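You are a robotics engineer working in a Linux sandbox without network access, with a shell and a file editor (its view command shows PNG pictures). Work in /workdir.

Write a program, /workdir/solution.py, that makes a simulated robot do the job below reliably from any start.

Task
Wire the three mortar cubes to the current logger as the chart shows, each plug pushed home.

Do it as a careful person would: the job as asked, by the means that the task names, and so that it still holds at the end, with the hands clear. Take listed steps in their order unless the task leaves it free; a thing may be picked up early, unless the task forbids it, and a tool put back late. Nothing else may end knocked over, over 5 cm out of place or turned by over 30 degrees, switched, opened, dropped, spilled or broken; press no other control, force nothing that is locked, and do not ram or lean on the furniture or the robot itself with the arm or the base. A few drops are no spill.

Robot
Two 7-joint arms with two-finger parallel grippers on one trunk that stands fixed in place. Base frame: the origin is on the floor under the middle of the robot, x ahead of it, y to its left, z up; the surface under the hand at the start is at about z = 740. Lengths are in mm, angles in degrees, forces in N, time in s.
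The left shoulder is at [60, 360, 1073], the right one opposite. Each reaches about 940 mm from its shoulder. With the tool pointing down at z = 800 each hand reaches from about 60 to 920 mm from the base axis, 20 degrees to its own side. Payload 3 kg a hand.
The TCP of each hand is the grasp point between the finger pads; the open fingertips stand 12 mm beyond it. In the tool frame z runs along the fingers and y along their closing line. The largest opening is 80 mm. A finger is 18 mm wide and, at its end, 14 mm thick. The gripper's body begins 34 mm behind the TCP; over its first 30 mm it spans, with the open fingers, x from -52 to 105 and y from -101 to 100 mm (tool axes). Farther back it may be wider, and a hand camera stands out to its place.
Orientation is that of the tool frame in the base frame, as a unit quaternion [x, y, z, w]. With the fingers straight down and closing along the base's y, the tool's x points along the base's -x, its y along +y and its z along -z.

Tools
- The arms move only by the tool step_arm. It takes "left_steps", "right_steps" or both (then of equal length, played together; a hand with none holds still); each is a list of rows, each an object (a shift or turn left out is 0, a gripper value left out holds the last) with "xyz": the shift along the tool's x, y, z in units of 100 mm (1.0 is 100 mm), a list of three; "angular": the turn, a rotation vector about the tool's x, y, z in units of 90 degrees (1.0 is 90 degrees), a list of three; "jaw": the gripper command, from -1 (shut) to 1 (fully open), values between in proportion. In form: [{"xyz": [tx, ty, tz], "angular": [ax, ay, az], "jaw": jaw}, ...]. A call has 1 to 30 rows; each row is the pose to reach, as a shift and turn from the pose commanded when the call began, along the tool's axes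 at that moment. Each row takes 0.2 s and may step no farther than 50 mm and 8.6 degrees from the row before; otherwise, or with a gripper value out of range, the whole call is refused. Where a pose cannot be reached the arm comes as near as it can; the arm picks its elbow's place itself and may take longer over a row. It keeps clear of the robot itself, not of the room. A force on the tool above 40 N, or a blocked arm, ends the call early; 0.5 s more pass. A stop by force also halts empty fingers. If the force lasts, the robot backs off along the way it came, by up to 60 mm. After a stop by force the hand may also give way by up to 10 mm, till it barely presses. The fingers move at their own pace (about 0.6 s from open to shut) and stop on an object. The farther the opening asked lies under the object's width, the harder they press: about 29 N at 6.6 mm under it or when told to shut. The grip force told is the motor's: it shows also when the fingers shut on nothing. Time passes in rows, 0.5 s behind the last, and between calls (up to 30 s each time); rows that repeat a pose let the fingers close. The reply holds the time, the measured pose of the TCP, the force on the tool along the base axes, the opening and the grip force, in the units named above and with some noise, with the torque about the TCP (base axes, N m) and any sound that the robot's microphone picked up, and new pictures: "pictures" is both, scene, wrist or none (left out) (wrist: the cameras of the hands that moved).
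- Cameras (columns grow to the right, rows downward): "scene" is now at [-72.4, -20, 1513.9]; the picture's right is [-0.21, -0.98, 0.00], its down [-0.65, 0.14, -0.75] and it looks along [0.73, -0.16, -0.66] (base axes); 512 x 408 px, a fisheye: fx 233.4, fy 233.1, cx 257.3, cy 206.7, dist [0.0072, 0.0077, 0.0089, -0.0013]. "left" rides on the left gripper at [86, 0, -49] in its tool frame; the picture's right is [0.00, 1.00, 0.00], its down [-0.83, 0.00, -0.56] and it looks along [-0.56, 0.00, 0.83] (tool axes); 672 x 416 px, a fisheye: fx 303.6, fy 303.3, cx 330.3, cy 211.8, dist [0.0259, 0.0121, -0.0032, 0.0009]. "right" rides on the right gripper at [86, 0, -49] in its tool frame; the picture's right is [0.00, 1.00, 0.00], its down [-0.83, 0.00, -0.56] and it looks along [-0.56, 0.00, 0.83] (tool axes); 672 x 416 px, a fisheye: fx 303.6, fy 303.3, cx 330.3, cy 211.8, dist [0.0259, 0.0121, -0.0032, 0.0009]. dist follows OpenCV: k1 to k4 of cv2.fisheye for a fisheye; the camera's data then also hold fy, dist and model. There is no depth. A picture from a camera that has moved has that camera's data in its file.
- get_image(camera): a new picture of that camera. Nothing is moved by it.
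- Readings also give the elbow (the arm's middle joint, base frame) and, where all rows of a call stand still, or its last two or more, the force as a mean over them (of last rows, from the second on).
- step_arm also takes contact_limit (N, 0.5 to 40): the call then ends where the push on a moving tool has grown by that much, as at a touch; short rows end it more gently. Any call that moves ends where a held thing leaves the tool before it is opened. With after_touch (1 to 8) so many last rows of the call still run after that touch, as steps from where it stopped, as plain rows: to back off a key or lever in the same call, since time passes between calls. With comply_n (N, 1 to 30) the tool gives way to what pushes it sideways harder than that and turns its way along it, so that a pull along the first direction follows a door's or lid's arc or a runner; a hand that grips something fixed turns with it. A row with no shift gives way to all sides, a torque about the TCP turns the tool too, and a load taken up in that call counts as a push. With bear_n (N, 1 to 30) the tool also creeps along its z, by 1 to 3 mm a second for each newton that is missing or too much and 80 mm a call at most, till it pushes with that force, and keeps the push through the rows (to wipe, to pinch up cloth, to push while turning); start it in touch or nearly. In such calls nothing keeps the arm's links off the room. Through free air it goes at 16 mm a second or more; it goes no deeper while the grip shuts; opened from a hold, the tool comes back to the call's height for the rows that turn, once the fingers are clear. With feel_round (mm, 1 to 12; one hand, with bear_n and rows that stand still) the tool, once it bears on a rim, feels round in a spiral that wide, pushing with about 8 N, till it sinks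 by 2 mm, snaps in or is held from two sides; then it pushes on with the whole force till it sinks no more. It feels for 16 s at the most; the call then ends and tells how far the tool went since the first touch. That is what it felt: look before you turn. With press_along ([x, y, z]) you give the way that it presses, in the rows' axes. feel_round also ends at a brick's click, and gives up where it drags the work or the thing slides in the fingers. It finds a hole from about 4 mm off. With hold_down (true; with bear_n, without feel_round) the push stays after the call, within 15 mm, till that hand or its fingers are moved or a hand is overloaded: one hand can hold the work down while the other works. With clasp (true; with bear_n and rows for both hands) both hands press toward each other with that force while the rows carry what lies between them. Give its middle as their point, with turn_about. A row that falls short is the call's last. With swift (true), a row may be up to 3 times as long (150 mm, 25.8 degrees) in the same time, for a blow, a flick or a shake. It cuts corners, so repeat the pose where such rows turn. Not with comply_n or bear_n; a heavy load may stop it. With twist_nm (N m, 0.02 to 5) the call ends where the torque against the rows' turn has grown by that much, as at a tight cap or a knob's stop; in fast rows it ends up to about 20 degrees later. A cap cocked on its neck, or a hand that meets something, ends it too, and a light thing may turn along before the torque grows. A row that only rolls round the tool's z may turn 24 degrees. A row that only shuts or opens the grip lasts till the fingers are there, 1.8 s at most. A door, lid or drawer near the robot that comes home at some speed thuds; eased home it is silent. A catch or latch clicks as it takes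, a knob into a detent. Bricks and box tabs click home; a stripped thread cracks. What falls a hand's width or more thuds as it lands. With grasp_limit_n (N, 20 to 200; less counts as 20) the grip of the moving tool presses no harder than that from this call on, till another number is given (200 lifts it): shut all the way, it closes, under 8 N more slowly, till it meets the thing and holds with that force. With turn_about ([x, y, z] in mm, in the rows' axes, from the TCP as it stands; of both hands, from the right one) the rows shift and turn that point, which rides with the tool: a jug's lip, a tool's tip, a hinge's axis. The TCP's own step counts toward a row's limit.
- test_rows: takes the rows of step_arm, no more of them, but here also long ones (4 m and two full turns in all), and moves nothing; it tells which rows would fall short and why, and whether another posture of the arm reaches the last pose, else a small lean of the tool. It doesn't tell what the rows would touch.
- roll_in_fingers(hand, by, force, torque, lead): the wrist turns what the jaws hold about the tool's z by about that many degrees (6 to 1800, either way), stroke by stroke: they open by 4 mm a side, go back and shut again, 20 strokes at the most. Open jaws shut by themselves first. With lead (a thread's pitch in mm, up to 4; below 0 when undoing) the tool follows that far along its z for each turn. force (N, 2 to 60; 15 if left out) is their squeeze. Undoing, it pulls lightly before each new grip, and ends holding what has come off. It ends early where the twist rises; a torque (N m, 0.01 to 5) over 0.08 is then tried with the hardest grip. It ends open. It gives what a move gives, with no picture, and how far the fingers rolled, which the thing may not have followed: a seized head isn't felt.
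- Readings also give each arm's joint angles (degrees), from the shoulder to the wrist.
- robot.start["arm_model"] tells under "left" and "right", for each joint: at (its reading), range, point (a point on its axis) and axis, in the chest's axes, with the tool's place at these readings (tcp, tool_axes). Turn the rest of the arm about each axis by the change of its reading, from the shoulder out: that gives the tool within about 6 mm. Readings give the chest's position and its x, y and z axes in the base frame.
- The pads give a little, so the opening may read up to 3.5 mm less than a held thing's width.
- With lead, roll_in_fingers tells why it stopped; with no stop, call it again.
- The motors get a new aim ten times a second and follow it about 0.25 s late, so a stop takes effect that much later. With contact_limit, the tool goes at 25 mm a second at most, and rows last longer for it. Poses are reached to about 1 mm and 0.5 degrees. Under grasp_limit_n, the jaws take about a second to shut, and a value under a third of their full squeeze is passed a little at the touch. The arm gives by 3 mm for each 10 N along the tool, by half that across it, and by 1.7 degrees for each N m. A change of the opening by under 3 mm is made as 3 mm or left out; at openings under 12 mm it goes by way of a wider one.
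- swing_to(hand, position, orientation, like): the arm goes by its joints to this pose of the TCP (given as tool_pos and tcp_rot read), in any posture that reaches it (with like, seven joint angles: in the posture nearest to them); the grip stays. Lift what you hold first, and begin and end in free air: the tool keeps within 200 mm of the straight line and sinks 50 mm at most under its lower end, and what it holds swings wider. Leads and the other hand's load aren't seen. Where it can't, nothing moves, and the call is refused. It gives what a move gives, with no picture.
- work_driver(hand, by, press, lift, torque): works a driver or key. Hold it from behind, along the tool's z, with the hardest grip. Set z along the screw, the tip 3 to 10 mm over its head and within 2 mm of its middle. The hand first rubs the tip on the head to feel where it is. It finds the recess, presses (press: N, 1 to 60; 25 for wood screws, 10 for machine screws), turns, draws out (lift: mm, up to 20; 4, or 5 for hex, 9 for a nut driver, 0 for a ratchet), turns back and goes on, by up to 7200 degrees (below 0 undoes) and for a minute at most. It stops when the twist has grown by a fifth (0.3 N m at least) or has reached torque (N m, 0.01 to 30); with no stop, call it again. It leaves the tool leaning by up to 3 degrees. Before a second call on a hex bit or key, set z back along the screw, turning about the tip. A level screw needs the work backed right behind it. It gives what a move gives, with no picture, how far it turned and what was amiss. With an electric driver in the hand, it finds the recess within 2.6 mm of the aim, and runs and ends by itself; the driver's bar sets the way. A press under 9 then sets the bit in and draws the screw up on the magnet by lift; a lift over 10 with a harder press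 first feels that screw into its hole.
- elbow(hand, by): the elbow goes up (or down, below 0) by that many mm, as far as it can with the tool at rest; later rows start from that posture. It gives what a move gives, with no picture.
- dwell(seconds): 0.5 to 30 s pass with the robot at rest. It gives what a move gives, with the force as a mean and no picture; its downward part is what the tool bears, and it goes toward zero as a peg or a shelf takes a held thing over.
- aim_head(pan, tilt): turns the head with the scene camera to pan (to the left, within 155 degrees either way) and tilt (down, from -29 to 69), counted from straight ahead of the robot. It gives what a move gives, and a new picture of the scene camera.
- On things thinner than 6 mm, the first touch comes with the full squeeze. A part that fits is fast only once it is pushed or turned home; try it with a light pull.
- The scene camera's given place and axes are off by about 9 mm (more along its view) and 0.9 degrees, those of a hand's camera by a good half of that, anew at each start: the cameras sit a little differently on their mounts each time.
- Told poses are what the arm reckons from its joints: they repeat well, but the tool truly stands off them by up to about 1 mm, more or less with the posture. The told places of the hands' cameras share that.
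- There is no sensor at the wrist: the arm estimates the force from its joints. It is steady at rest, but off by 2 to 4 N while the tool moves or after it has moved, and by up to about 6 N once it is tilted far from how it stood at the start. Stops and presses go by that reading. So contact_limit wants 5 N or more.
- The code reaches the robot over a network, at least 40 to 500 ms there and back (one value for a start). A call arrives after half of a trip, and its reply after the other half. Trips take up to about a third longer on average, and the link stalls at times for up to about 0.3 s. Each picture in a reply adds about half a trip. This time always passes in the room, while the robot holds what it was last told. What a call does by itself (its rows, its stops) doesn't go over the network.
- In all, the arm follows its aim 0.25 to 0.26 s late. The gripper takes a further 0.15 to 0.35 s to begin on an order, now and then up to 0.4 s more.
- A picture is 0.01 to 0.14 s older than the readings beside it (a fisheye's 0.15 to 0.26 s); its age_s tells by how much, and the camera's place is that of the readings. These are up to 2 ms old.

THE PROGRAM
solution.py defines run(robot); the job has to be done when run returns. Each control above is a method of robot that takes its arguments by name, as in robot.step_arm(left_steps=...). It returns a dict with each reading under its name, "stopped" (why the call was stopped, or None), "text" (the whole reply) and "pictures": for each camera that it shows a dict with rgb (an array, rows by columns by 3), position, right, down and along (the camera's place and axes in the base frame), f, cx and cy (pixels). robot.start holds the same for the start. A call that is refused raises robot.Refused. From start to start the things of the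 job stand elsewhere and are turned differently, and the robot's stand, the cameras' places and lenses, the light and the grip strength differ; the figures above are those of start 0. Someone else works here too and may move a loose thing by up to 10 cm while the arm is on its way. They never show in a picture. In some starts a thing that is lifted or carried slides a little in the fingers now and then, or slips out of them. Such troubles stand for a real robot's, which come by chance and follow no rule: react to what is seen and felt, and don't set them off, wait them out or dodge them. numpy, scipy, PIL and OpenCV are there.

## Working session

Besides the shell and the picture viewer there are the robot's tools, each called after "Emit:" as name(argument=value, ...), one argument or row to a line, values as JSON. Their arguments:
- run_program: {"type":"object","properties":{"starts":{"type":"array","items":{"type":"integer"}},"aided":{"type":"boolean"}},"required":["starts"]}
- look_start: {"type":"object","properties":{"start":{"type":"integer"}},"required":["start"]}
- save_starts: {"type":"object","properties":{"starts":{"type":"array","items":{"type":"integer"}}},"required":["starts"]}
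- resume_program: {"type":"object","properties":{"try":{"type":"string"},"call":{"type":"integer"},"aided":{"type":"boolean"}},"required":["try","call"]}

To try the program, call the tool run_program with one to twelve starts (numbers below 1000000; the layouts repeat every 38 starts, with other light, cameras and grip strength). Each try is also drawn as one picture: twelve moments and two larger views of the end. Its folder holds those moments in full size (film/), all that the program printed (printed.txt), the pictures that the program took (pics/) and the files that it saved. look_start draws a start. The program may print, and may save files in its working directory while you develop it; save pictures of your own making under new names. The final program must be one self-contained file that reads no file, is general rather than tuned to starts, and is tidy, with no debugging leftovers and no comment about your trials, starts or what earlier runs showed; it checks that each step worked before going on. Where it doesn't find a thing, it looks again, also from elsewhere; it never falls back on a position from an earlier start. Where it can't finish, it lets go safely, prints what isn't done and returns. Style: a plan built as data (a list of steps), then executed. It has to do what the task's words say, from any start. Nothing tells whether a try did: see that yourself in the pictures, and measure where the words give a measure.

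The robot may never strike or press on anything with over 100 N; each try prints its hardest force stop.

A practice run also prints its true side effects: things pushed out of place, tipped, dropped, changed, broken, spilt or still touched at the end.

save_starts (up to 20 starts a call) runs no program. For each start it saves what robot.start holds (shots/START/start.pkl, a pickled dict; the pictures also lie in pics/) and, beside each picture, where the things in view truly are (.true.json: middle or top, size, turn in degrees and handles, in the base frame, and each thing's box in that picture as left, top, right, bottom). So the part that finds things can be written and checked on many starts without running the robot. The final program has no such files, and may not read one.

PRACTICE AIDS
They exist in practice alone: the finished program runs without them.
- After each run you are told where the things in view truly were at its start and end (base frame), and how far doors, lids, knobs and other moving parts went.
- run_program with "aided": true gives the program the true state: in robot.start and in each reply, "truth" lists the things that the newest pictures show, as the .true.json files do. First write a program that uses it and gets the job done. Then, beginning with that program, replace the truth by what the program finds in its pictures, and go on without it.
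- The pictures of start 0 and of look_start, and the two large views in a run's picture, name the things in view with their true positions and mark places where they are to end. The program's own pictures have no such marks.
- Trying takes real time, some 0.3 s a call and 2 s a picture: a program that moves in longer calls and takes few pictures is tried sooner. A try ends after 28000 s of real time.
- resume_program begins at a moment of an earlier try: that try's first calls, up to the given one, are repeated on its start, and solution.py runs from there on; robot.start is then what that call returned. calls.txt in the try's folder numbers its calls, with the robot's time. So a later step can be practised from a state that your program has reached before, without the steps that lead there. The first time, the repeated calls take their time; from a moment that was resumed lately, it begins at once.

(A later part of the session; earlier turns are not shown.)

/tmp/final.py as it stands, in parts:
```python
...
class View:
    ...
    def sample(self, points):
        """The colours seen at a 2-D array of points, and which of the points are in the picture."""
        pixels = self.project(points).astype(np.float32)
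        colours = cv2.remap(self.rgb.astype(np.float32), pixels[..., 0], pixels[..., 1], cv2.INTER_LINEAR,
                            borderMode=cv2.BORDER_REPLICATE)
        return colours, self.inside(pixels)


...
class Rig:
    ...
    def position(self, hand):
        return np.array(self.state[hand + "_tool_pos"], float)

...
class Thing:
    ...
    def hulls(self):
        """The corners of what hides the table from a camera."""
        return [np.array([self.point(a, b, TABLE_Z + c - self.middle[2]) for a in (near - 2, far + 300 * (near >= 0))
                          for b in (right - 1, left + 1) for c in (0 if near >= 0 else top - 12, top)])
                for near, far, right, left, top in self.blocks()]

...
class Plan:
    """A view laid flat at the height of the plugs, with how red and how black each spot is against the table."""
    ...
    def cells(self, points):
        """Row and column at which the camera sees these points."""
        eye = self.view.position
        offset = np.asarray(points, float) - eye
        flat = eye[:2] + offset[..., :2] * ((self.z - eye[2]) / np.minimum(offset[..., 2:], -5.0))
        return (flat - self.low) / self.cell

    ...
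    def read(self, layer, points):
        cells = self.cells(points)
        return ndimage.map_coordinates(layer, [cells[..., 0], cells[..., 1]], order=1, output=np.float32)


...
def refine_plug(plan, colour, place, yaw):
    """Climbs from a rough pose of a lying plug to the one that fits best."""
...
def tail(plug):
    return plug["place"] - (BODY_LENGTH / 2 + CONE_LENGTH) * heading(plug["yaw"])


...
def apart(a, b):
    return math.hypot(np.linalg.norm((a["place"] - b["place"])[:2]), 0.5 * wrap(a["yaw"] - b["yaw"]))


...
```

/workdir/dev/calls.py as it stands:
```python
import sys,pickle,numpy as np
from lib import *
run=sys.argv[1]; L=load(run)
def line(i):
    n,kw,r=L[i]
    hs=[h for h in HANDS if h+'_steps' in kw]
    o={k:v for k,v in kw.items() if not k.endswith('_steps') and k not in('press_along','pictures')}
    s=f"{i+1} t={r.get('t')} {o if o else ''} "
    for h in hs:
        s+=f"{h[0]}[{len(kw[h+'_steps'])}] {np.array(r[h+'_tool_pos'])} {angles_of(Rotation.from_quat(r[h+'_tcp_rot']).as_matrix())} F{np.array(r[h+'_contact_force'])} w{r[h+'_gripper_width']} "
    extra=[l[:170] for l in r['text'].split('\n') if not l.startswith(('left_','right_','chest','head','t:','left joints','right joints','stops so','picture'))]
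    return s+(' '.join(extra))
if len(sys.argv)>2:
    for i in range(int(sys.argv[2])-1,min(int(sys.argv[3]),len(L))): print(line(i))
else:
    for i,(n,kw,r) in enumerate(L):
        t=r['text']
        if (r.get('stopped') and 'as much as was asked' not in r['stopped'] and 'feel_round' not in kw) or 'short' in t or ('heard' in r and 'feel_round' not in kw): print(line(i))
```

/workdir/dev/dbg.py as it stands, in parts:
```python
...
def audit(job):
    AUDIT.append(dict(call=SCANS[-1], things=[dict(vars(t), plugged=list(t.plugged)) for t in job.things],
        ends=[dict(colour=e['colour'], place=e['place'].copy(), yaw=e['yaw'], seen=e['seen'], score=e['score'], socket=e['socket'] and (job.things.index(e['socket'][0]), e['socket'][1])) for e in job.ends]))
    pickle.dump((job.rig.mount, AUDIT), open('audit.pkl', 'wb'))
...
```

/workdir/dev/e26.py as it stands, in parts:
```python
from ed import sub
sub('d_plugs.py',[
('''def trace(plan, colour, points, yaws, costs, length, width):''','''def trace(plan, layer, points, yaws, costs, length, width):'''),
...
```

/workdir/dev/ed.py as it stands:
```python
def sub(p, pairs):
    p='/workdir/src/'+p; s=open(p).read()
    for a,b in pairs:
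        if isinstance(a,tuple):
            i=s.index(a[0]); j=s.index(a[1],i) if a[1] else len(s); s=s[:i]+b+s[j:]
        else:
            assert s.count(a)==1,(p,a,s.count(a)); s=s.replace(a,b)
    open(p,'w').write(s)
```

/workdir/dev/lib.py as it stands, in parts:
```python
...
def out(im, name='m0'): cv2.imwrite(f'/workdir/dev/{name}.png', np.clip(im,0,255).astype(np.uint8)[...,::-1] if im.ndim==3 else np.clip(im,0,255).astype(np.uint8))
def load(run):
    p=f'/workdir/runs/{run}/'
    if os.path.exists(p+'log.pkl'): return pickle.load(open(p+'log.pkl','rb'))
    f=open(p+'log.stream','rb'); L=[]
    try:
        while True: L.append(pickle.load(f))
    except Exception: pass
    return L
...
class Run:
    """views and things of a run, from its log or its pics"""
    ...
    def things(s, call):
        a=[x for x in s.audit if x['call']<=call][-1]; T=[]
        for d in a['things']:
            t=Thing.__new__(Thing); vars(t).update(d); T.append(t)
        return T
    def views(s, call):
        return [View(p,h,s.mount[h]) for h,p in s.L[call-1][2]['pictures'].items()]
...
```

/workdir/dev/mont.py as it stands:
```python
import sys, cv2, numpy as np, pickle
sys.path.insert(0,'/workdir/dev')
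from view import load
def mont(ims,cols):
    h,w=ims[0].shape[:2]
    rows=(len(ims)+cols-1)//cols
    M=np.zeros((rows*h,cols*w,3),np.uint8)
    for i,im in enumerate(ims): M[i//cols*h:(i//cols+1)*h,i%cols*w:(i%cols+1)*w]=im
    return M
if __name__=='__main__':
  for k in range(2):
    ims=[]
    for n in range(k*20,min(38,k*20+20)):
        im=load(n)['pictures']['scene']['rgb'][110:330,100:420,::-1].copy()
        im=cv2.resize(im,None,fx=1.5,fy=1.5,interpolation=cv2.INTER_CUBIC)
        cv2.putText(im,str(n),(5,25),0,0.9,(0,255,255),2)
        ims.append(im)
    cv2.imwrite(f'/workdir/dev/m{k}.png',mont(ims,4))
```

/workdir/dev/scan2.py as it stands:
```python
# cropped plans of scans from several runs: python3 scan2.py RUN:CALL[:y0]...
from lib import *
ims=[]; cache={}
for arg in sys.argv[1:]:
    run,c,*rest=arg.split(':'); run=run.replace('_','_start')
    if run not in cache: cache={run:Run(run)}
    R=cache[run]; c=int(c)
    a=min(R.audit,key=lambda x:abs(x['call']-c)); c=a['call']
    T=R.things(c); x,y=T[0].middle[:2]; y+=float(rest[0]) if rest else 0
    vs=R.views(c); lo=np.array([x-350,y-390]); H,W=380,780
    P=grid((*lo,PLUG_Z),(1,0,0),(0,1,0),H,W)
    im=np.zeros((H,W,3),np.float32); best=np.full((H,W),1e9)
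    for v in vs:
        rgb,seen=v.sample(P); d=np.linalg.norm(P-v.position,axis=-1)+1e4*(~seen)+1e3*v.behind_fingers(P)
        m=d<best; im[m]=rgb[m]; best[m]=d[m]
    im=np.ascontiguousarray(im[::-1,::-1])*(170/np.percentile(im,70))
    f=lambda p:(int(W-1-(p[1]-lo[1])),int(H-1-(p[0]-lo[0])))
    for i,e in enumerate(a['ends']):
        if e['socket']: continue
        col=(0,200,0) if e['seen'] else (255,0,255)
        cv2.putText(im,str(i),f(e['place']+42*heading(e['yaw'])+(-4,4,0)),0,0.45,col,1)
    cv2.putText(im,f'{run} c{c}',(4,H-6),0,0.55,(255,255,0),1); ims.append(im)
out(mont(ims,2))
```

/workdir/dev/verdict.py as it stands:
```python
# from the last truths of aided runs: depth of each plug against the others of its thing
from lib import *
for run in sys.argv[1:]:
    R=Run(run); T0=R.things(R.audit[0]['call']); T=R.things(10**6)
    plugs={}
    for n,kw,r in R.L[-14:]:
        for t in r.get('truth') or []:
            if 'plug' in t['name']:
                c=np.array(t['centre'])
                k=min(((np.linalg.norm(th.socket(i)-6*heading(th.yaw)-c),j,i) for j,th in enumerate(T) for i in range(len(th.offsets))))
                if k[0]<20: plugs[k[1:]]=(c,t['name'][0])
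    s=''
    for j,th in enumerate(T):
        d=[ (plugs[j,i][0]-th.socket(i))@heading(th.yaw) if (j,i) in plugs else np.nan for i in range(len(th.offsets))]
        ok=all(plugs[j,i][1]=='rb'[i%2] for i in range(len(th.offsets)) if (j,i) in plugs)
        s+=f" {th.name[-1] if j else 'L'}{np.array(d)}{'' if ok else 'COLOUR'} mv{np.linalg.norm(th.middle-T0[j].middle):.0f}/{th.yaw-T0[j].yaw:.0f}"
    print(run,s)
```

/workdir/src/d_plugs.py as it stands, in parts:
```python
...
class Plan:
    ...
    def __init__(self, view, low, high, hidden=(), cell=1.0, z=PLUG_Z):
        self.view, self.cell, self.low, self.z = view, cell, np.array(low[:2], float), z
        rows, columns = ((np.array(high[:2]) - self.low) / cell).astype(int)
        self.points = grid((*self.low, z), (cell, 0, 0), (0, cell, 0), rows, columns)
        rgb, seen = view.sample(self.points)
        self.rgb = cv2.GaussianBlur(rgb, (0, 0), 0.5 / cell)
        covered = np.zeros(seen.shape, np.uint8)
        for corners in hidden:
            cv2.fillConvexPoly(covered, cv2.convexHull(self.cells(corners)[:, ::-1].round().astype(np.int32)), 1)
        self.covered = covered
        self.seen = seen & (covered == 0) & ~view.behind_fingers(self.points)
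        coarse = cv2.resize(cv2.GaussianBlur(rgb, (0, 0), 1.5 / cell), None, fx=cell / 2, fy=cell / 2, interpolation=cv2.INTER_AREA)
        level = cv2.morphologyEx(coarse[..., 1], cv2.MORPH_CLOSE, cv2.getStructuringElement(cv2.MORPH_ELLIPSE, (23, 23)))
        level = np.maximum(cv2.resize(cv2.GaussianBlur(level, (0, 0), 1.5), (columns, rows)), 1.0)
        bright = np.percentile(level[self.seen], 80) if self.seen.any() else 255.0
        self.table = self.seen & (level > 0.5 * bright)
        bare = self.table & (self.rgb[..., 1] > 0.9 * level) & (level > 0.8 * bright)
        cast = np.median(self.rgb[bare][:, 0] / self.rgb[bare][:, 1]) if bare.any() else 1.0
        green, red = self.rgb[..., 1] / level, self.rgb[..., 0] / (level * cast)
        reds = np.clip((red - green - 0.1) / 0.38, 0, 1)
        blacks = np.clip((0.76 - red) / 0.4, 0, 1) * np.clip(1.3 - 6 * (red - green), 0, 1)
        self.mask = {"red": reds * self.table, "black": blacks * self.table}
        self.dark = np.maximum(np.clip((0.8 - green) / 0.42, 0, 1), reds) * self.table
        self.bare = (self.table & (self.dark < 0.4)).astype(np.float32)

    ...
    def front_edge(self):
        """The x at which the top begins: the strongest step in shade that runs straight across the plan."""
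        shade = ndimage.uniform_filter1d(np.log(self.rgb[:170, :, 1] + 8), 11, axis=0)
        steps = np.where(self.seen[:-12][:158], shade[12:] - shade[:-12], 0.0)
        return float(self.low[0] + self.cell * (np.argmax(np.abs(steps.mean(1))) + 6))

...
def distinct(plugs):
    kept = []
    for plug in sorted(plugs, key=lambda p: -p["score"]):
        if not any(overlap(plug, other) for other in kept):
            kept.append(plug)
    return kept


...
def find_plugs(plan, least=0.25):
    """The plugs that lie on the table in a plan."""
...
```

```bash
cd /workdir/dev && python3 - <<'EOF'
from lib import *
R=Run('027_start123')
prev=None
for c,(n,kw,r) in enumerate(R.L[:320],1):
    tr=r.get('truth')
    if not tr: continue
    s=[(t['name'][0]+t['name'].split()[-1][0],[round(v) for v in t['centre']]) for t in tr if 'black' in t['name']]
    s=[x for x in s if x[1][2]<735 or x[1][2]>770 or x[1][0]<440]
    if s!=prev: print(c,round(r.get('t',0)),s)
    prev=s
EOF
python3 scan2.py 027_123:18 027_123:48 027_123:57 027_123:83
```

```text
1 2 [('bl', [335, -94, 625]), ('bp', [409, -3, 746]), ('bp', [426, -31, 746])]
16 41 [('bl', [335, -94, 625])]
19 48 [('bl', [335, -94, 625]), ('bp', [409, -3, 746]), ('bp', [426, -31, 746])]
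25 67 [('bl', [335, -94, 625]), ('bp', [408, -2, 746]), ('bp', [426, -31, 746])]
26 68 [('bl', [334, -93, 623]), ('bp', [408, -2, 746]), ('bp', [424, -32, 746])]
27 70 [('bl', [335, -92, 623]), ('bp', [408, -2, 746]), ('bp', [424, -33, 746])]
28 76 [('bl', [335, -98, 702]), ('bp', [416, -18, 748]), ('bp', [424, -33, 877])]
29 82 [('bl', [360, -142, 709]), ('bp', [415, -16, 748]), ('bp', [489, -122, 885])]
30 89 [('bl', [395, -218, 747]), ('bp', [398, 12, 749]), ('bp', [593, -268, 897])]
31 90 [('bl', [400, -220, 747]), ('bp', [388, 18, 749]), ('bp', [593, -267, 897])]
32 94 [('bl', [410, -229, 746]), ('bp', [382, 19, 749]), ('bp', [623, -295, 872])]
33 98 [('bl', [397, -230, 725]), ('bp', [382, 19, 749]), ('bp', [623, -295, 800])]
34 100 [('bl', [407, -231, 730]), ('bp', [382, 19, 749]), ('bp', [643, -294, 801])]
35 105 [('bl', [424, -231, 735]), ('bp', [382, 19, 749]), ('bp', [670, -294, 801])]
36 106 [('bl', [424, -231, 734]), ('bp', [382, 19, 749]), ('bp', [670, -294, 800])]
37 107 [('bl', [424, -231, 735]), ('bp', [382, 19, 749]), ('bp', [670, -294, 800])]
38 109 [('bl', [424, -231, 734]), ('bp', [382, 19, 749]), ('bp', [670, -294, 800])]
41 119 [('bp', [384, 19, 749]), ('bp', [703, -290, 800])]
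68 197 [('bl', [445, -232, 796]), ('bp', [385, 19, 746]), ('bp', [703, -290, 800])]
69 198 [('bl', [446, -232, 800]), ('bp', [385, 19, 746]), ('bp', [701, -289, 800])]
70 200 [('bl', [446, -231, 804]), ('bp', [385, 19, 746]), ('bp', [699, -288, 800])]
71 200 [('bl', [445, -231, 805]), ('bp', [385, 19, 746]), ('bp', [699, -288, 800])]
72 206 [('bp', [384, 20, 746]), ('bp', [699, -288, 800])]
94 277 [('bl', [445, -233, 779]), ('bp', [384, 20, 746]), ('bp', [698, -288, 800])]
95 278 [('bl', [445, -233, 785]), ('bp', [384, 20, 746]), ('bp', [694, -287, 800])]
96 279 [('bl', [449, -234, 788]), ('bp', [382, 20, 746]), ('bp', [693, -286, 800])]
98 285 [('bp', [384, 20, 746]), ('bp', [693, -286, 800])]
101 294 [('bl', [438, -229, 741]), ('bp', [383, 20, 746]), ('bp', [693, -286, 800])]
136 402 [('bp', [383, 20, 746]), ('bp', [693, -286, 800])]
137 404 [('bp', [384, 20, 746]), ('bp', [693, -286, 800])]
142 413 [('bl', [439, -228, 739]), ('bp', [383, 20, 746]), ('bp', [693, -286, 800])]
159 467 [('bl', [439, -228, 738]), ('bp', [383, 20, 746]), ('bp', [693, -286, 800])]
160 471 [('bl', [439, -229, 759]), ('bp', [383, 20, 747]), ('bp', [693, -286, 800])]
161 474 [('bl', [440, -230, 792]), ('bp', [384, 20, 746]), ('bp', [692, -286, 800])]
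162 475 [('bl', [438, -227, 807]), ('bp', [384, 20, 746]), ('bp', [680, -281, 800])]
163 485 [('bl', [503, -151, 815]), ('bp', [385, 20, 746]), ('bp', [678, -274, 800])]
164 490 [('bp', [380, 24, 746]), ('bp', [678, -275, 800])]
169 500 [('bl', [436, -167, 718]), ('bp', [332, -130, 455]), ('bp', [678, -275, 800])]
170 501 [('bl', [427, -180, 667]), ('bp', [319, -121, 378]), ('bp', [678, -275, 800])]
171 506 [('bl', [448, -203, 667]), ('bp', [412, -223, 376]), ('bp', [678, -275, 800])]
172 508 [('bl', [442, -194, 666]), ('bp', [385, -184, 371]), ('bp', [678, -275, 800])]
173 510 [('bl', [441, -193, 665]), ('bp', [678, -275, 800])]
192 571 [('bl', [440, -190, 716]), ('bp', [678, -275, 800])]
193 574 [('bl', [438, -193, 769]), ('bp', [678, -275, 800])]
194 583 [('bl', [522, -137, 805]), ('bp', [678, -275, 800])]
195 588 [('bp', [678, -275, 800])]
198 595 [('bl', [477, -129, 723]), ('bp', [678, -275, 800])]
199 596 [('bp', [678, -275, 800])]
200 598 [('bl', [434, -160, 674]), ('bp', [677, -274, 800])]
201 599 [('bl', [434, -171, 670]), ('bp', [677, -274, 800])]
202 603 [('bl', [436, -175, 670]), ('bp', [677, -274, 800])]
215 650 [('bl', [436, -176, 670]), ('bp', [677, -274, 800])]
216 656 [('bl', [439, -178, 769]), ('bp', [677, -274, 800])]
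217 657 [('bl', [438, -177, 770]), ('bp', [677, -274, 800])]
218 666 [('bl', [508, -238, 811]), ('bp', [677, -274, 800])]
219 672 [('bp', [677, -274, 800])]
222 678 [('bl', [475, -255, 721]), ('bp', [677, -274, 800])]
223 680 [('bp', [677, -274, 800])]
224 681 [('bl', [476, -267, 781]), ('bp', [677, -274, 800])]
225 682 [('bl', [483, -277, 825]), ('bp', [677, -274, 800])]
226 687 [('bl', [513, -212, 867]), ('bp', [669, -240, 825])]
227 690 [('bl', [513, -212, 866]), ('bp', [667, -239, 824])]
228 693 [('bl', [423, -160, 662]), ('bp', [660, -236, 800])]
229 696 [('bl', [430, -154, 663]), ('bp', [660, -236, 800])]
230 700 [('bl', [426, -166, 662]), ('bp', [660, -236, 800])]
237 729 [('bl', [426, -166, 657]), ('bp', [660, -236, 800])]
238 731 [('bl', [424, -168, 657]), ('bp', [660, -236, 800])]
239 732 [('bl', [424, -169, 657]), ('bp', [660, -236, 800])]
240 735 [('bl', [424, -171, 657]), ('bp', [660, -236, 800])]
241 741 [('bl', [432, -167, 738]), ('bp', [660, -236, 800])]
242 748 [('bp', [660, -236, 800])]
243 754 [('bl', [441, -275, 681]), ('bp', [660, -236, 800])]
244 756 [('bl', [440, -275, 677]), ('bp', [660, -236, 800])]
245 757 [('bl', [440, -276, 677]), ('bp', [660, -236, 800])]
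246 760 [('bl', [440, -272, 678]), ('bp', [660, -236, 800])]
247 762 [('bl', [440, -272, 695]), ('bp', [660, -236, 800])]
248 763 [('bl', [426, -266, 664]), ('bp', [660, -236, 800])]
249 764 [('bl', [426, -265, 664]), ('bp', [660, -236, 800])]
279 852 [('bl', [422, -278, 654]), ('bp', [661, -282, 800])]
280 853 [('bl', [422, -278, 655]), ('bp', [661, -283, 800])]
295 899 [('bl', [422, -279, 648]), ('bp', [661, -283, 800])]
296 901 [('bl', [420, -280, 648]), ('bp', [661, -283, 800])]
297 902 [('bl', [420, -281, 648]), ('bp', [661, -283, 800])]
298 905 [('bl', [419, -282, 648]), ('bp', [661, -283, 800])]
300 909 [('bl', [419, -281, 648]), ('bp', [661, -283, 800])]
301 911 [('bl', [421, -278, 652]), ('bp', [661, -283, 800])]
315 960 [('bl', [421, -279, 647]), ('bp', [661, -283, 800])]
316 962 [('bl', [419, -281, 647]), ('bp', [661, -283, 800])]
318 966 [('bl', [419, -282, 647]), ('bp', [661, -283, 800])]
319 966 [('bl', [419, -281, 647]), ('bp', [661, -283, 800])]
320 969 [('bl', [419, -280, 647]), ('bp', [661, -283, 800])]
```

View /workdir/dev/m0.png

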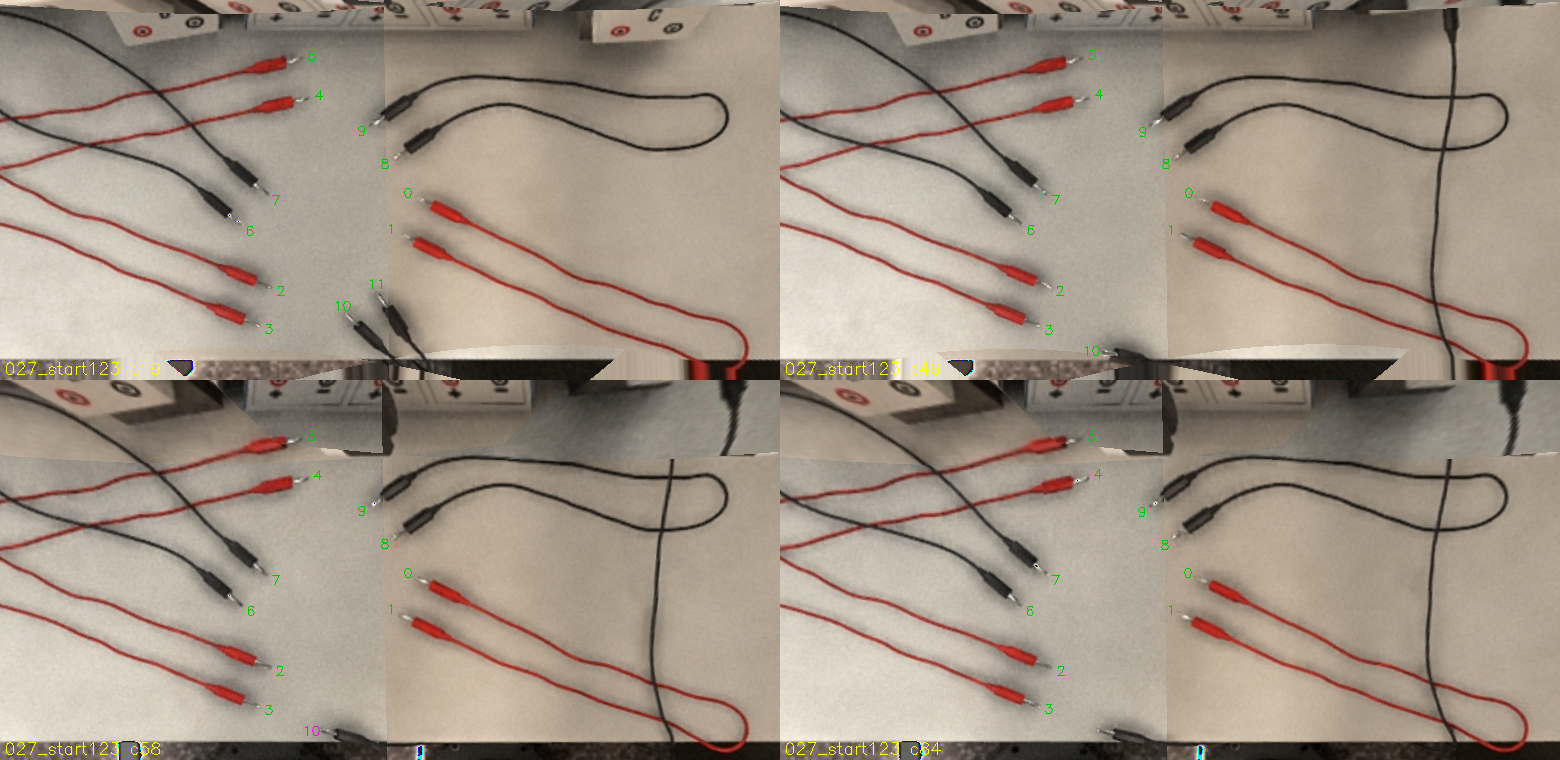

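```bash
cd /workdir/dev && cat > t55.py <<'EOF'
# hanging leads: distances of the plugs from the edge before and after the first end was handled
from lib import *
import re
for run in sys.argv[1:]:
    try: mount,audit=pickle.load(open(f'/workdir/runs/{run}/audit.pkl','rb'))
    except Exception: continue
    txt=open(f'/workdir/runs/{run}/notes.txt').read()
    m=re.search(r'edge (\S+)',txt)
    if not m or not audit: continue
    edge=float(m[1]); E=audit[0]['ends']
    for k in range(0,12,2):
        hist=[]
        near=min(min((tail(a['ends'][j])[0]-edge) for j in (k,k+1) if not a['ends'][j]['socket']) if not all(a['ends'][j]['socket'] for j in (k,k+1)) else 999 for a in audit)
        if near<25:
            for a in audit:
                s=' '.join(('S%d'%a['ends'][j]['socket'][0] if a['ends'][j]['socket'] else '%s%d,%d,%d'%('' if a['ends'][j]['seen'] else '?',a['ends'][j]['place'][0]-edge,a['ends'][j]['place'][1],a['ends'][j]['yaw'])) for j in (k,k+1))
                if not hist or (hist[-1][1]!=s and (('S' in s)!=('S' in hist[-1][1]) or max(apart(a['ends'][j],hist[-1][2][j]) for j in (k,k+1))>8)): hist.append((a['call'],s,a['ends']))
            print(run[:3],int(run[9:])%38,run[9:],k,' | '.join(f'{s}' for c,s,_ in hist[:5]))
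EOF
python3 t55.py $(ls ../runs | grep -E '^02[0-7]_')
```

```text
023 5 43 0 21,50,-87 61,52,-87 | 22,51,-87 S2 | S0 S2
023 5 43 10 60,-120,92 20,-121,91 | ?60,-120,92 36,-123,76 | 29,-93,97 18,-122,84 | 99,-104,84 17,-120,80 | S3 17,-121,91
023 8 46 4 72,94,-78 32,86,-78 | S2 11,75,-60 | S2 299,-60,-24 | S2 177,-152,-32 | S2 S0
023 9 47 8 40,-36,33 24,-9,46 | S3 4,10,74 | S3 ?-75,-588,-106 | S3 77,11,171 | S3 S0
023 18 56 2 53,159,-37 32,134,-46 | S2 28,124,-18 | S2 234,10,-10 | S2 S0
023 18 56 10 55,-184,52 75,-204,42 | 42,-171,28 144,-299,0 | 43,-174,26 S3 | S0 S3
024 23 23 10 37,-150,46 71,-191,31 | 32,-132,25 S3 | S0 S3
024 24 24 2 78,159,-93 38,160,-93 | 152,286,-11 26,151,-60 | S1 29,153,-55 | S1 S0
024 26 26 0 132,-158,68 170,-173,66 | 133,-158,67 177,-180,56 | 132,-158,67 156,-174,72 | 131,-160,64 154,-158,80 | 128,-162,72 133,-136,74
024 26 26 2 40,67,-44 64,94,-36 | 32,53,-46 S1 | S0 S1
024 26 26 8 230,-80,78 191,-71,77 | 229,-80,78 162,-73,94 | 232,-74,109 S0 | 217,-66,106 S0 | 196,-58,110 S0
024 26 26 10 91,-78,75 53,-67,74 | 85,-77,74 45,-65,68 | 52,-96,38 33,-57,54 | 227,-165,2 21,-53,62 | S0 16,-54,71
024 31 31 2 76,110,-47 45,84,-48 | 129,322,3 39,74,-39 | S1 42,78,-34 | S1 S0
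024 33 33 10 81,-31,95 38,-27,97 | 74,5,102 27,1,105 | 52,4,93 11,-4,116 | S0 10,-1,124 | S0 S2
026 34 34 2 167,-67,70 130,-54,71 | 175,-57,74 128,-53,69 | 224,-156,-110 125,-52,66 | 169,-151,-73 122,-66,69 | 45,-271,-32 119,-60,72
026 34 34 10 60,-218,35 39,-188,46 | S3 30,-170,37 | S3 S0
026 36 36 10 17,-114,79 59,-117,81 | 17,-113,80 S3 | S0 S3
026 37 37 2 37,8,-45 59,36,-36 | 25,-13,-49 S2 | S0 S2
026 37 37 10 67,-83,81 27,-93,77 | S3 21,-92,62 | S3 S0
026 2 40 0 91,71,-103 50,79,-104 | ?90,71,-103 65,72,-103 | 59,19,-141 49,77,-92 | 44,72,-148 24,75,-127 | 50,63,-140 32,66,-132
026 2 40 10 69,-181,38 46,-153,45 | S3 35,-136,36 | S3 S0
026 4 42 10 26,39,40 46,17,32 | 14,60,55 S0 | S2 S0
026 7 45 10 55,-161,34 34,-132,44 | S3 24,-117,51 | S3 S0
026 23 61 10 38,-148,45 72,-190,31 | 35,-137,17 S3 | S0 S3
026 26 64 0 40,67,-45 64,94,-35 | 32,53,-47 S1 | S0 S1
026 26 64 10 91,-77,75 52,-68,75 | S0 35,-60,30 | S0 S2
027 1 115 2 74,-13,-96 34,-9,-97 | S2 20,-11,-93 | S2 S0
027 7 121 10 56,-162,34 34,-133,46 | S3 23,-116,51 | S3 S0
027 9 123 10 24,-9,46 39,-35,33 | 2,10,83 S3 | ?-92,-589,-110 S3 | ?-84,-562,-102 S3 | ?-77,-578,-96 S3
027 14 128 2 70,129,-36 48,99,-48 | S2 41,87,-30 | S2 S0
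027 14 128 10 75,-118,36 51,-89,43 | S3 41,-71,23 | S3 S0
027 15 129 8 88,4,72 50,16,73 | S0 46,23,32 | S0 S2
```

```bash
cd /workdir/dev && python3 - <<'EOF'
from lib import *
ims=[]
for run,calls,j in (('027_start123',(49,51),10),):
    R=Run(run); a=[x for x in R.audit if x['call']<=calls[0]][-1]; e=a['ends'][j]; print(e)
    T=R.things(calls[0])
    for c in calls:
        for v in R.views(c):
            p=Plan(v,e['place'][:2]-(300,300),e['place'][:2]+(140,300),[h for t in T for h in t.hulls()],0.7)
            f=refine_plug(p,e['colour'],e['place'],e['yaw']); print(c,v.hand,v.position,f)
            r,cc=p.cells(e['place']).astype(int); sl=(slice(r-80,r+80),slice(cc-110,cc+110))
            im=np.hstack([p.rgb[sl],np.repeat(p.mask['black'][sl][...,None]*255,3,2),np.repeat(p.table[sl][...,None]*200.,3,2)])[::-1]
            ims.append(cv2.resize(im,None,fx=2,fy=2))
out(np.vstack(ims))
EOF
```

```text
{'colour': 'black', 'place': array([382.5,  10.8, 745.5]), 'yaw': np.float64(83.5), 'seen': True, 'score': np.float64(0.473881930118916), 'socket': None}
49 right [ 529.7 -189.1 1072.4] {'colour': 'black', 'place': array([382. ,  11.8, 745.5]), 'yaw': np.float64(83.0), 'score': 0.5777252912521362}
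49 left [ 524.6  136.3 1072.9] {'colour': 'black', 'place': array([384.2,   9.7, 745.5]), 'yaw': np.float64(79.0), 'score': -0.5568487644195557}
51 right [388.8  11.3 973.1] {'colour': 'black', 'place': array([383.8,  10.7, 745.5]), 'yaw': np.float64(79.0), 'score': -0.41997861862182617}
```

View /workdir/dev/m0.png

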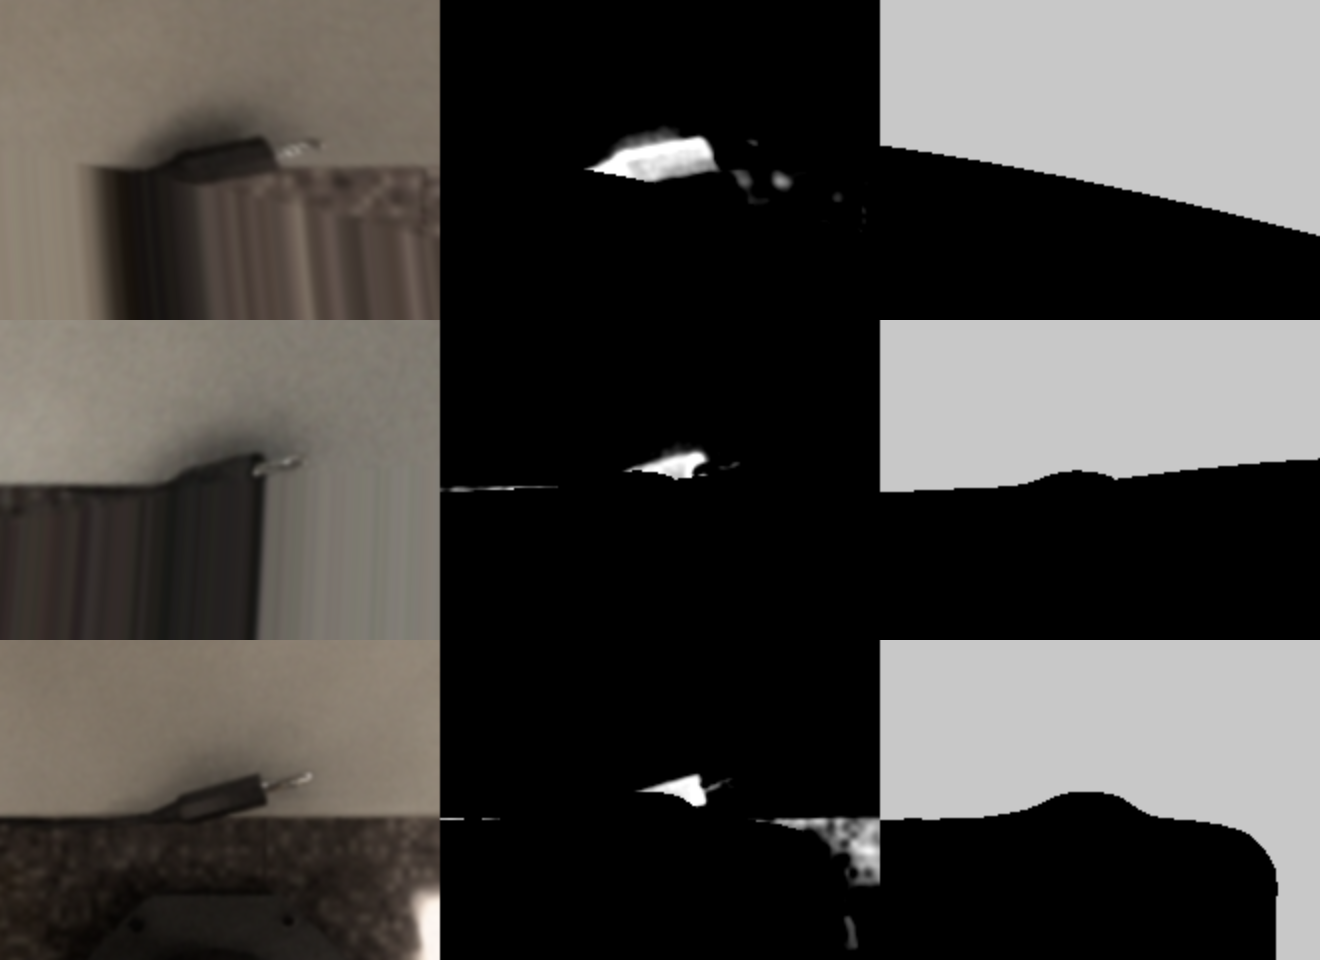

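```bash
cd /workdir/dev && python3 - <<'EOF'
from ed import sub
sub('d_plugs.py',[('''        level = cv2.morphologyEx(coarse[..., 1], cv2.MORPH_CLOSE, cv2.getStructuringElement(cv2.MORPH_ELLIPSE, (23, 23)))
''','''        level = cv2.morphologyEx(coarse[..., 1], cv2.MORPH_CLOSE, cv2.getStructuringElement(cv2.MORPH_ELLIPSE, (23, 23)))
        along_edge = cv2.morphologyEx(level, cv2.MORPH_CLOSE, np.ones((1, 41), np.uint8))
        level[:-10] = np.where(level[:-10] < 0.8 * level[10:], np.minimum(along_edge[:-10], level[10:]), level[:-10])
''')])
EOF
cat > t56.py <<'EOF'
from lib import *
NewPlan=Plan
src=open('/workdir/old/src_027/d_plugs.py').read(); ns=dict(globals()); exec(src,ns); OldPlan=ns['Plan']
R=Run('027_start123'); a=[x for x in R.audit if x['call']<=49][-1]; e=a['ends'][10]; T=R.things(49); ims=[]
for c in (49,51):
    for v in R.views(c):
        p=Plan(v,e['place'][:2]-(300,300),e['place'][:2]+(140,300),[h for t in T for h in t.hulls()],0.7)
        f=refine_plug(p,e['colour'],e['place'],e['yaw']); print(c,v.hand,f)
import random; random.seed(1); n=0
for run in sys.argv[1:]:
    R=Run(run)
    for a in [R.audit[0]]+random.sample(R.audit[1:],2):
        c=a['call']; T=R.things(c); x=T[0].middle[0]; res=[]
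        for P in (OldPlan,NewPlan):
            plans=[P(v,(x-390,v.position[1]-330),(x+40,v.position[1]+330),[h for t in T for h in t.hulls()]) for v in R.views(c)]
            res.append(distinct([p for pl in plans for p in find_plugs(pl)]))
        edge=max(p.front_edge() for p in plans)
        for tag,A,B in (('lost/old',res[0],res[1]),('gained/new',res[1],res[0])):
            for p in A:
                n+=1
                if not any(apart(p,q)<1.5 and abs(p['score']-q['score'])<0.05 for q in B): print(run,c,tag,p['colour'],p['place'][:2]-(edge,0),round(p['yaw']),round(p['score'],2),flush=True)
print(n//2,'plugs')
EOF
time python3 t56.py $(ls ../runs | grep -E '^02[67]_')
```

```text
49 right {'colour': 'black', 'place': array([382.2,  11.8, 745.5]), 'yaw': np.float64(83.0), 'score': 0.6900198459625244}
49 left {'colour': 'black', 'place': array([384.1,   8.6, 745.5]), 'yaw': np.float64(80.5), 'score': 0.22651410102844238}
51 right {'colour': 'black', 'place': array([382.2,  10.6, 745.5]), 'yaw': np.float64(77.5), 'score': 0.7815946340560913}
027_start123 49 lost/old black [ 2.6 10.8] 84 0.55
027_start123 49 gained/new black [ 2.3 12. ] 83 0.67
612 plugs
real	2m5.735s
user	2m1.108s
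sys	0m2.926s
```

```bash
cd /workdir/dev && awk '/call 1027/{f=1} f' ../runs/027_start123/notes.txt | cut -c1-170 | head -30; python3 calls.py 027_start123 1060 1075 | cut -c1-220; python3 - <<'EOF'
import glob,re,numpy as np
rows=[]
for f in sorted(glob.glob('/workdir/runs/02[3467]_*/notes.txt')):
    L=open(f).read().split('\n'); i=0
    while i<len(L):
        if L[i].startswith('  tug'):
            F=[]
            while L[i].startswith('  tug'):
                v=[np.array(x.split(),float) for x in re.findall(r'\[([^\]]*)\]',L[i])]
                d=(v[2]-v[0]); F.append(round(float(np.linalg.norm(v[1])),1)); c=L[i].split()[-1]; i+=1
            rest=' '.join(L[i:i+6])
            rows.append((max(F),f.split('/')[3],c,F,'CAUGHT' if 'caught' in ' '.join(L[i:i+1]) else '', 'MOVED' if 'had been moved' in rest else ''))
        else: i+=1
print(len(rows), np.histogram([r[0] for r in rows],[0,1,1.5,2,2.5,3,3.5,4,5,7,50])[0])
for r in sorted(rows,reverse=True)[:60]: print(*r[1:])
EOF
```

```text
plug black 10 [383.2  46.9] 60 seen False -> the logger 1 t 2917.6 call 1027
 sought [337.6  27.3 745.5] 69 -1.46 call 1029
 choice cable right cost 11.53 trouble 2.15 tilt 4.0 yaw 160 along -219
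 draw out 310 touch 0.2 width 2.2
 lay trail [ 599.9 -288.4  745.5] [421.6 -73.8 745.5] 2.24
  tug [ 393.1 -227.5  880. ] [ 3.6  0.  -0.3] to [ 392.  -227.8  885. ] call 1036
  tug [ 430.4 -239.7  883.9] [1.7 1.1 0.6] to [ 600.4 -288.6  885. ] call 1038
plug black 10 [337.6  27.3] 69 seen False -> the logger 1 t 2994.3 call 1052
 sought [362.5  32.  745.5] 112 -1.41 call 1054
 choice cable right cost 12.0 trouble 2.22 tilt 4.0 yaw 164 along -297
 draw out 318 touch 0.3 width 2.5
 lay trail [ 559.9 -308.4  745.5] [416.4 -60.8 745.5] 1.49
  tug [ 397.  -275.8  884.6] [ 2.7 -0.5 -2.6] to [ 397.1 -275.3  885. ] call 1062
plug black 10 [362.5  32. ] 112 seen False -> the logger 1 t 3071.6 call 1077
 sought [ 299.  -524.2  745.5] -171 -1.5 call 1079
SETBACK a plug lies where it cannot be taken call 1079
 swing refused left [ 590.8  131.6 1000. ] it found no way there; nothing moved
plug black 10 [621.3 -65.5] -98 seen True -> the logger 1 t 3084.8 call 1082
 inspect -1.5 off [-1.9  9.4  0. ] -14.5
SETBACK a plug was not where it had been seen call 1084
 not shown cube C
  label cube C 0.46 -22.1 was -0.1
  label cube C 0.49 41.9 was -0.1
  label cube C 0.47 -38.1 was -0.1
  label cube C 0.45 -44.1 was -0.1
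SETBACK cube C was not found again call 1093
plug black 10 [621.3 -65.5] -98 seen False -> the logger 1 t 3131.9 call 1100
 sought [722.1 264.7 745.5] 61 -1.5 call 1102
SETBACK a plug lies where it cannot be taken call 1102
plug black 10 [722.1 264.7] 61 seen False -> the logger 1 t 3155.5 call 1108
1060 t=3018.0  r[1] [ 397.1 -275.3  752.8] [163.8   4.2   0.1] F[2.  0.2 2.2] w15.5 
1061 t=3021.5  r[8] [ 397.2 -275.3  752.8] [163.8   4.2   0.1] F[2.  0.7 2.3] w2.5 
1062 t=3028.3 {'contact_limit': 5.0} r[8] [ 397.  -275.8  884.6] [163.8   4.2   0.1] F[ 2.7 -0.5 -2.6] w2.5 stopped in row 8 (right hand): the force on the tool changed by as much as was asked; the commanded pose now lie
1063 t=3029.2 {'contact_limit': 5.0} r[1] [ 397.9 -274.8  885.4] [163.8   4.2   0.1] F[ 3.1 -1.2 -1.6] w2.5 
1064 t=3036.5 {'contact_limit': 5.0} r[10] [ 559.8 -308.8  885.1] [163.8   3.8  -0.1] F[-0.4  0.7  0. ] w2.5 
1065 t=3041.9 {'contact_limit': 9.0} r[7] [ 560.1 -308.4  768.9] [163.9   3.8  -0. ] F[ 0.6 -0.6  2.9] w2.5 
1066 t=3044.5 {'contact_limit': 5.0} r[9] [ 560.3 -308.8  753.1] [163.9   3.8  -0. ] F[1.2 1.1 2.4] w2.5 
1067 t=3045.4  r[1] [ 560.4 -308.8  753.2] [163.9   3.8  -0. ] F[1.3 1.2 2.3] w2.5 
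1068 t=3048.7  r[10] [ 560.3 -308.8  753.3] [163.8   3.8  -0.1] F[1.4 0.6 0.6] w22.0 
1069 t=3050.2  r[4] [ 560.7 -308.4  803.5] [163.8   3.8  -0.1] F[ 2.1  0.  -1.3] w22.0 
1070 t=3051.6  r[3] [ 560.5 -309.   905.2] [163.8   3.7  -0.1] F[ 2.1  0.9 -3. ] w22.0 
1071 t=3052.7  r[2] [ 561.2 -308.4  960.1] [163.8   3.7  -0.1] F[ 2.2  0.2 -1.5] w22.0 
1072 t=3057.8 {'hand': 'right', 'position': [590.8136746507608, -188.4357801691342, 1000.0], 'orientation': [0.0, 0.9876883405951378, 0.0, -0.15643446504023087], 'like': [17.908186503620122, 0.0, 0.0, 120.0, 0.0, 60.0, 1
1073 t=3061.1 {'hand': 'left', 'position': [590.8136746507608, 131.5642198308658, 1000.0], 'orientation': [0.0, 0.9876883405951378, 0.0, -0.15643446504023087], 'like': [23.280718697150913, 0.0, 0.0, 120.0, 0.0, 60.0, 23.
1074 t=3063.2  l[2] [ 590.5  132.5 1000. ] [  0.1 -18.2   0. ] F[-0.4  1.7  0.1] w80.0 r[2] [ 591.9 -191.4  992.2] [ -1.1 -17.7  -1.1] F[ 4.2 -2.9 -9.1] w79.4 
1075 t=3065.9  l[3] [ 630.7  201.2 1000. ] [ -0.1 -17.9  -0. ] F[-0.8  1.2  0.9] w80.0 r[3] [ 631.  -122.1  995.3] [ -0.6 -18.2  -1. ] F[ 2.9 -6.6 -8.5] w79.0 
191 [ 9 17 21 23 31 18 12 30 25  5]
024_start25 227 [6.3, 8.1, 5.8] CAUGHT 
026_start45 1101 [3.4, 7.1, 7.7] CAUGHT 
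026_start45 1038 [4.9, 7.4, 5.7, 6.7] CAUGHT 
023_start58 780 [2.3, 3.6, 7.3] CAUGHT 
023_start44 819 [4.5, 6.0, 7.0] CAUGHT 
027_start126 308 [4.1, 6.7, 5.6] CAUGHT 
023_start58 854 [2.1, 5.6, 6.7] CAUGHT 
026_start34 483 [3.6, 5.1, 6.6] CAUGHT 
024_start24 804 [4.1, 2.1, 6.4]  
027_start123 473 [4.8, 4.2, 6.3] CAUGHT 
023_start58 339 [4.6, 4.2, 1.2, 3.6, 6.3, 3.8, 4.2, 3.6, 3.7] CAUGHT 
023_start41 276 [3.0, 5.5, 6.1]  
026_start36 275 [5.3, 5.1, 6.0] CAUGHT 
023_start58 878 [4.1, 6.0, 3.8] CAUGHT 
026_start34 461 [3.8, 5.4, 5.9] CAUGHT 
026_start45 1212 [2.4, 4.0, 5.1, 5.8] CAUGHT 
026_start45 1154 [5.0, 4.6, 5.8] CAUGHT 
023_start58 830 [1.4, 3.9, 5.8] CAUGHT 
023_start44 476 [5.8, 5.8, 3.8, 5.5] CAUGHT 
024_start30 399 [3.1, 0.7, 3.9, 5.6, 2.9, 1.3, 1.6, 1.9, 1.4, 2.5, 2.2, 1.4] CAUGHT 
027_start123 629 [5.5, 2.9, 4.2] CAUGHT 
027_start123 161 [2.3, 5.5]  MOVED
026_start40 346 [1.6, 3.4, 5.5]  
024_start26 817 [3.2, 5.5, 4.4] CAUGHT 
024_start24 779 [5.4, 3.3, 4.8] CAUGHT 
023_start59 390 [3.0, 3.6, 5.3] CAUGHT 
027_start128 442 [3.8, 4.0, 5.2, 2.8] CAUGHT MOVED
023_start58 1075 [2.2, 5.2, 5.2] CAUGHT 
026_start38 514 [2.6, 5.0, 4.8] CAUGHT 
023_start58 904 [3.6, 4.8, 5.0] CAUGHT 
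026_start45 931 [4.9, 1.7, 4.1, 2.2] CAUGHT 
023_start58 804 [2.3, 3.1, 4.8] CAUGHT 
027_start127 563 [2.2, 3.2, 4.2, 4.7]  
026_start45 192 [2.8, 2.6, 4.2, 3.5, 4.7] CAUGHT 
027_start128 226 [3.5, 4.6, 4.6] CAUGHT 
027_start123 96 [4.6, 4.1, 3.4] CAUGHT 
024_start24 170 [3.0, 2.9, 4.6] CAUGHT 
023_start47 575 [3.6, 4.6, 1.4, 1.2, 1.7] CAUGHT 
023_start44 423 [4.6, 3.6]  
027_start123 70 [3.4, 3.5, 4.5] CAUGHT 
026_start45 246 [2.0, 4.5, 2.8] CAUGHT 
026_start40 461 [4.5]  
026_start36 354 [1.7, 2.5, 4.5]  MOVED
024_start25 494 [4.5]  
023_start58 478 [1.4, 3.9, 4.5, 3.5] CAUGHT 
023_start44 809 [2.2, 2.7, 4.5]  
026_start36 297 [3.3, 3.2, 4.4] CAUGHT 
024_start26 615 [4.4]  
024_start24 194 [2.9, 4.0, 4.4] CAUGHT 
024_start30 128 [4.3]  
024_start25 340 [4.3]  
023_start56 404 [4.3, 2.6]  
023_start43 210 [4.3, 2.6, 3.8, 3.2] CAUGHT 
024_start24 757 [2.7, 4.2, 2.4, 1.5, 1.4] CAUGHT 
024_start23 381 [3.5, 2.3, 4.2] CAUGHT 
023_start44 680 [4.2, 4.0]  
023_start44 651 [4.2]  
026_start45 863 [4.1, 3.8, 2.4, 3.0] CAUGHT 
024_start26 641 [3.2, 2.3, 4.0] CAUGHT 
024_start26 395 [3.4, 2.2, 4.0] CAUGHT 
```

```bash
cd /workdir && python3 dev/sum.py 027_start121 027_start126 027_start127 027_start128 027_start133 027_start134 027_start135 | cut -c1-200 | grep -E '^==|<|UNSEEN' ; cd dev; python3 verdict.py 027_start{115,120,121,126,127,128,129,130,133,134,135} | cut -c1-220; python3 scan2.py 027_123:389 027_123:425 027_123:461 027_123:484
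```

```text
== 027_start121
312s c117 r4>L4 (628,-18,-127) move/r 0.25 touch2.6 w13.8 <a plug could not be taken>
368s c133 r4>L4 (624,-20,-116) move/r 0.13 touch2.8 w13.5 <a plug could not be taken>
853s c304 b8>B1 (563,-134,108) plug/l 0.3.... <a cable was caught>
1372s c488 b6>A1 (690,259,38) plug/l 0.0 h-36/25 <a plug has turned in the fingers> lay
1692s c599 r1>C0 (638,-227,96) plug/r 1.13 lay r <cube C was not where it had been seen> r r
1858s c664 r0>L0 (608,-216,76) plug/r 0.0 h24/-18 <a plug has turned in the fingers> lay
== 027_start126
755s c287 r5>A0 (653,84,-147) <a plug was not where it had been seen>
779s c296 r5>A0 (653,84,-147) UNSEEN seek cable/l 1.91 lay... <a cable was caught>
857s c322 r5>A0 (653,80,-145) UNSEEN seek move/l 0.92 lay.
1154s c437 b11>A1 (602,157,-100) plug/l 0.58 h-8/6 F6 r <a plug has come out of its socket> r
1283s c482 b11>A1 (679,392,36) cable/r 1.66 lay... <a cable was caught> r r <cube B had been moved> r
== 027_start127
1391s c550 b7>L1 (535,-130,98) plug/r 0.72.... <a plug slipped from the fingers> lay
== 027_start128
411s c142 b8>B1 (691,19,66) UNSEEN seek cable/r 0.37 lay
606s c213 b9>L5 (647,14,120) plug/r 0.44... <a cable was caught>
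956s c342 b9>L5 (659,63,-116) plug/l 0.49 h32/-19 <a plug has turned in the fingers> lay
1034s c367 b9>L5 (684,-53,-26) plug/r 4.37 touch6.4 w21.8 <a plug could not be taken>
1180s c429 r4>L2 (689,134,-100) plug/l 0.3.... <a cable was caught> r <cube B had been moved> r r
== 027_start133
600s c211 r4>L4 (529,26,-136) plug/l 4.7 touch12.7 w21.8 <a plug could not be taken>
1082s c377 b6>A1 (461,45,-120) cable/l 2.71 <a cable could not be pinched>
== 027_start134
542s c210 b9>C1 (563,-138,69) plug/r 0.47 touch6.5 w22.1 <a plug could not be taken>
== 027_start135
435s c169 b7>C1 (375,24,-135) <a plug was not where it had been seen>
449s c175 b7>C1 (409,-1,-135) <a plug was not where it had been seen>
1004s c384 r0>L0 (457,-88,93) plug/r 0.0 h34/-24 <a plug has turned in the fingers> lay
1078s c409 r0>L0 (587,43,-10) plug/l 0.77... <a cable was caught>
1363s c524 b10>L5 (437,-52,46) move/l 5.18 <a plug was not where it had been seen>
1390s c536 b10>L5 (437,-56,32) <a plug lies where it cannot be taken>
027_start115  L[-5.3  nan -5.2 -5.2 -5.2 -7.1] mv18/-2 A[-7.8 -7.4] mv20/5 B[-7.7 -7.8] mv9/-1 C[-6.2  nan] mv5/-2
027_start120  L[-5. nan -5. -5. -5. -5.] mv8/0 A[-6.7 -8.2] mv27/1 B[-8.  -7.6] mv5/1 C[-9.3  nan] mv47/16
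027_start121  L[-6.2 -8.  -6.7 -6.5 -6.3  nan] mv21/-1 A[-6.1 -6.1] mv26/-11 B[-6.5  nan] mv42/7 C[-7.7 -8.5] mv44/-5
027_start126  L[-5.5 -5.5 -5.6 -5.6 -5.6  nan] mv33/7 A[-6.1 -6.2] mv4/-2 B[-7.3  nan] mv39/6 C[-5.4 -5.6] mv1/-0
027_start127  L[-5.  -5.1 -5.2 -5.3 -5.4  nan] mv26/-4 A[-6.  -6.4] mv42/-4 B[-6.6  nan] mv30/-0 C[-8.8 -9.9] mv13/-1
027_start128  L[-4.7 -4.9 -5.1 -5.2 -5.4  nan] mv26/6 A[-5.4 -5.4] mv46/-3 B[-4.9  nan] mv36/-6 C[-2.6 -3.2] mv54/1
027_start129  L[-7.4  nan -7.1 -6.9 -6.8 -6.6] mv35/-5 A[-9.4 -9. ] mv35/-3 B[-8.6 -9.2] mv8/-2 C[-7.7  nan] mv2/-0
027_start130  L[-5.6  nan -5.7 -5.8 -5.9 -5.9] mv2/0 A[-6.8 -6.5] mv33/-2 B[-6.6 -6.7] mv34/-12 C[-7.3  nan] mv41/16
027_start133  L[-3.1 -3.1 -3.2 -4.2 -3.3  nan] mv20/2 A[-6.9 -6.7] mv72/6 B[-6.5  nan] mv2/0 C[-5.2 -7.4] mv82/31
027_start134  L[-5.3  nan -4.9 -5.7 -4.5 -4.3] mv20/5 A[-6.5 -6.7] mv2/0 B[-6.9 -6.1] mv35/-6 C[-7.4  nan] mv43/8
027_start135  L[-4.5  nan -4.5 -4.7 -5.4 -3.6] mv16/6 A[-8.  -7.2] mv33/-16 B[-8.  -7.9] mv12/-3 C[-6.1  nan] mv13/-1
```

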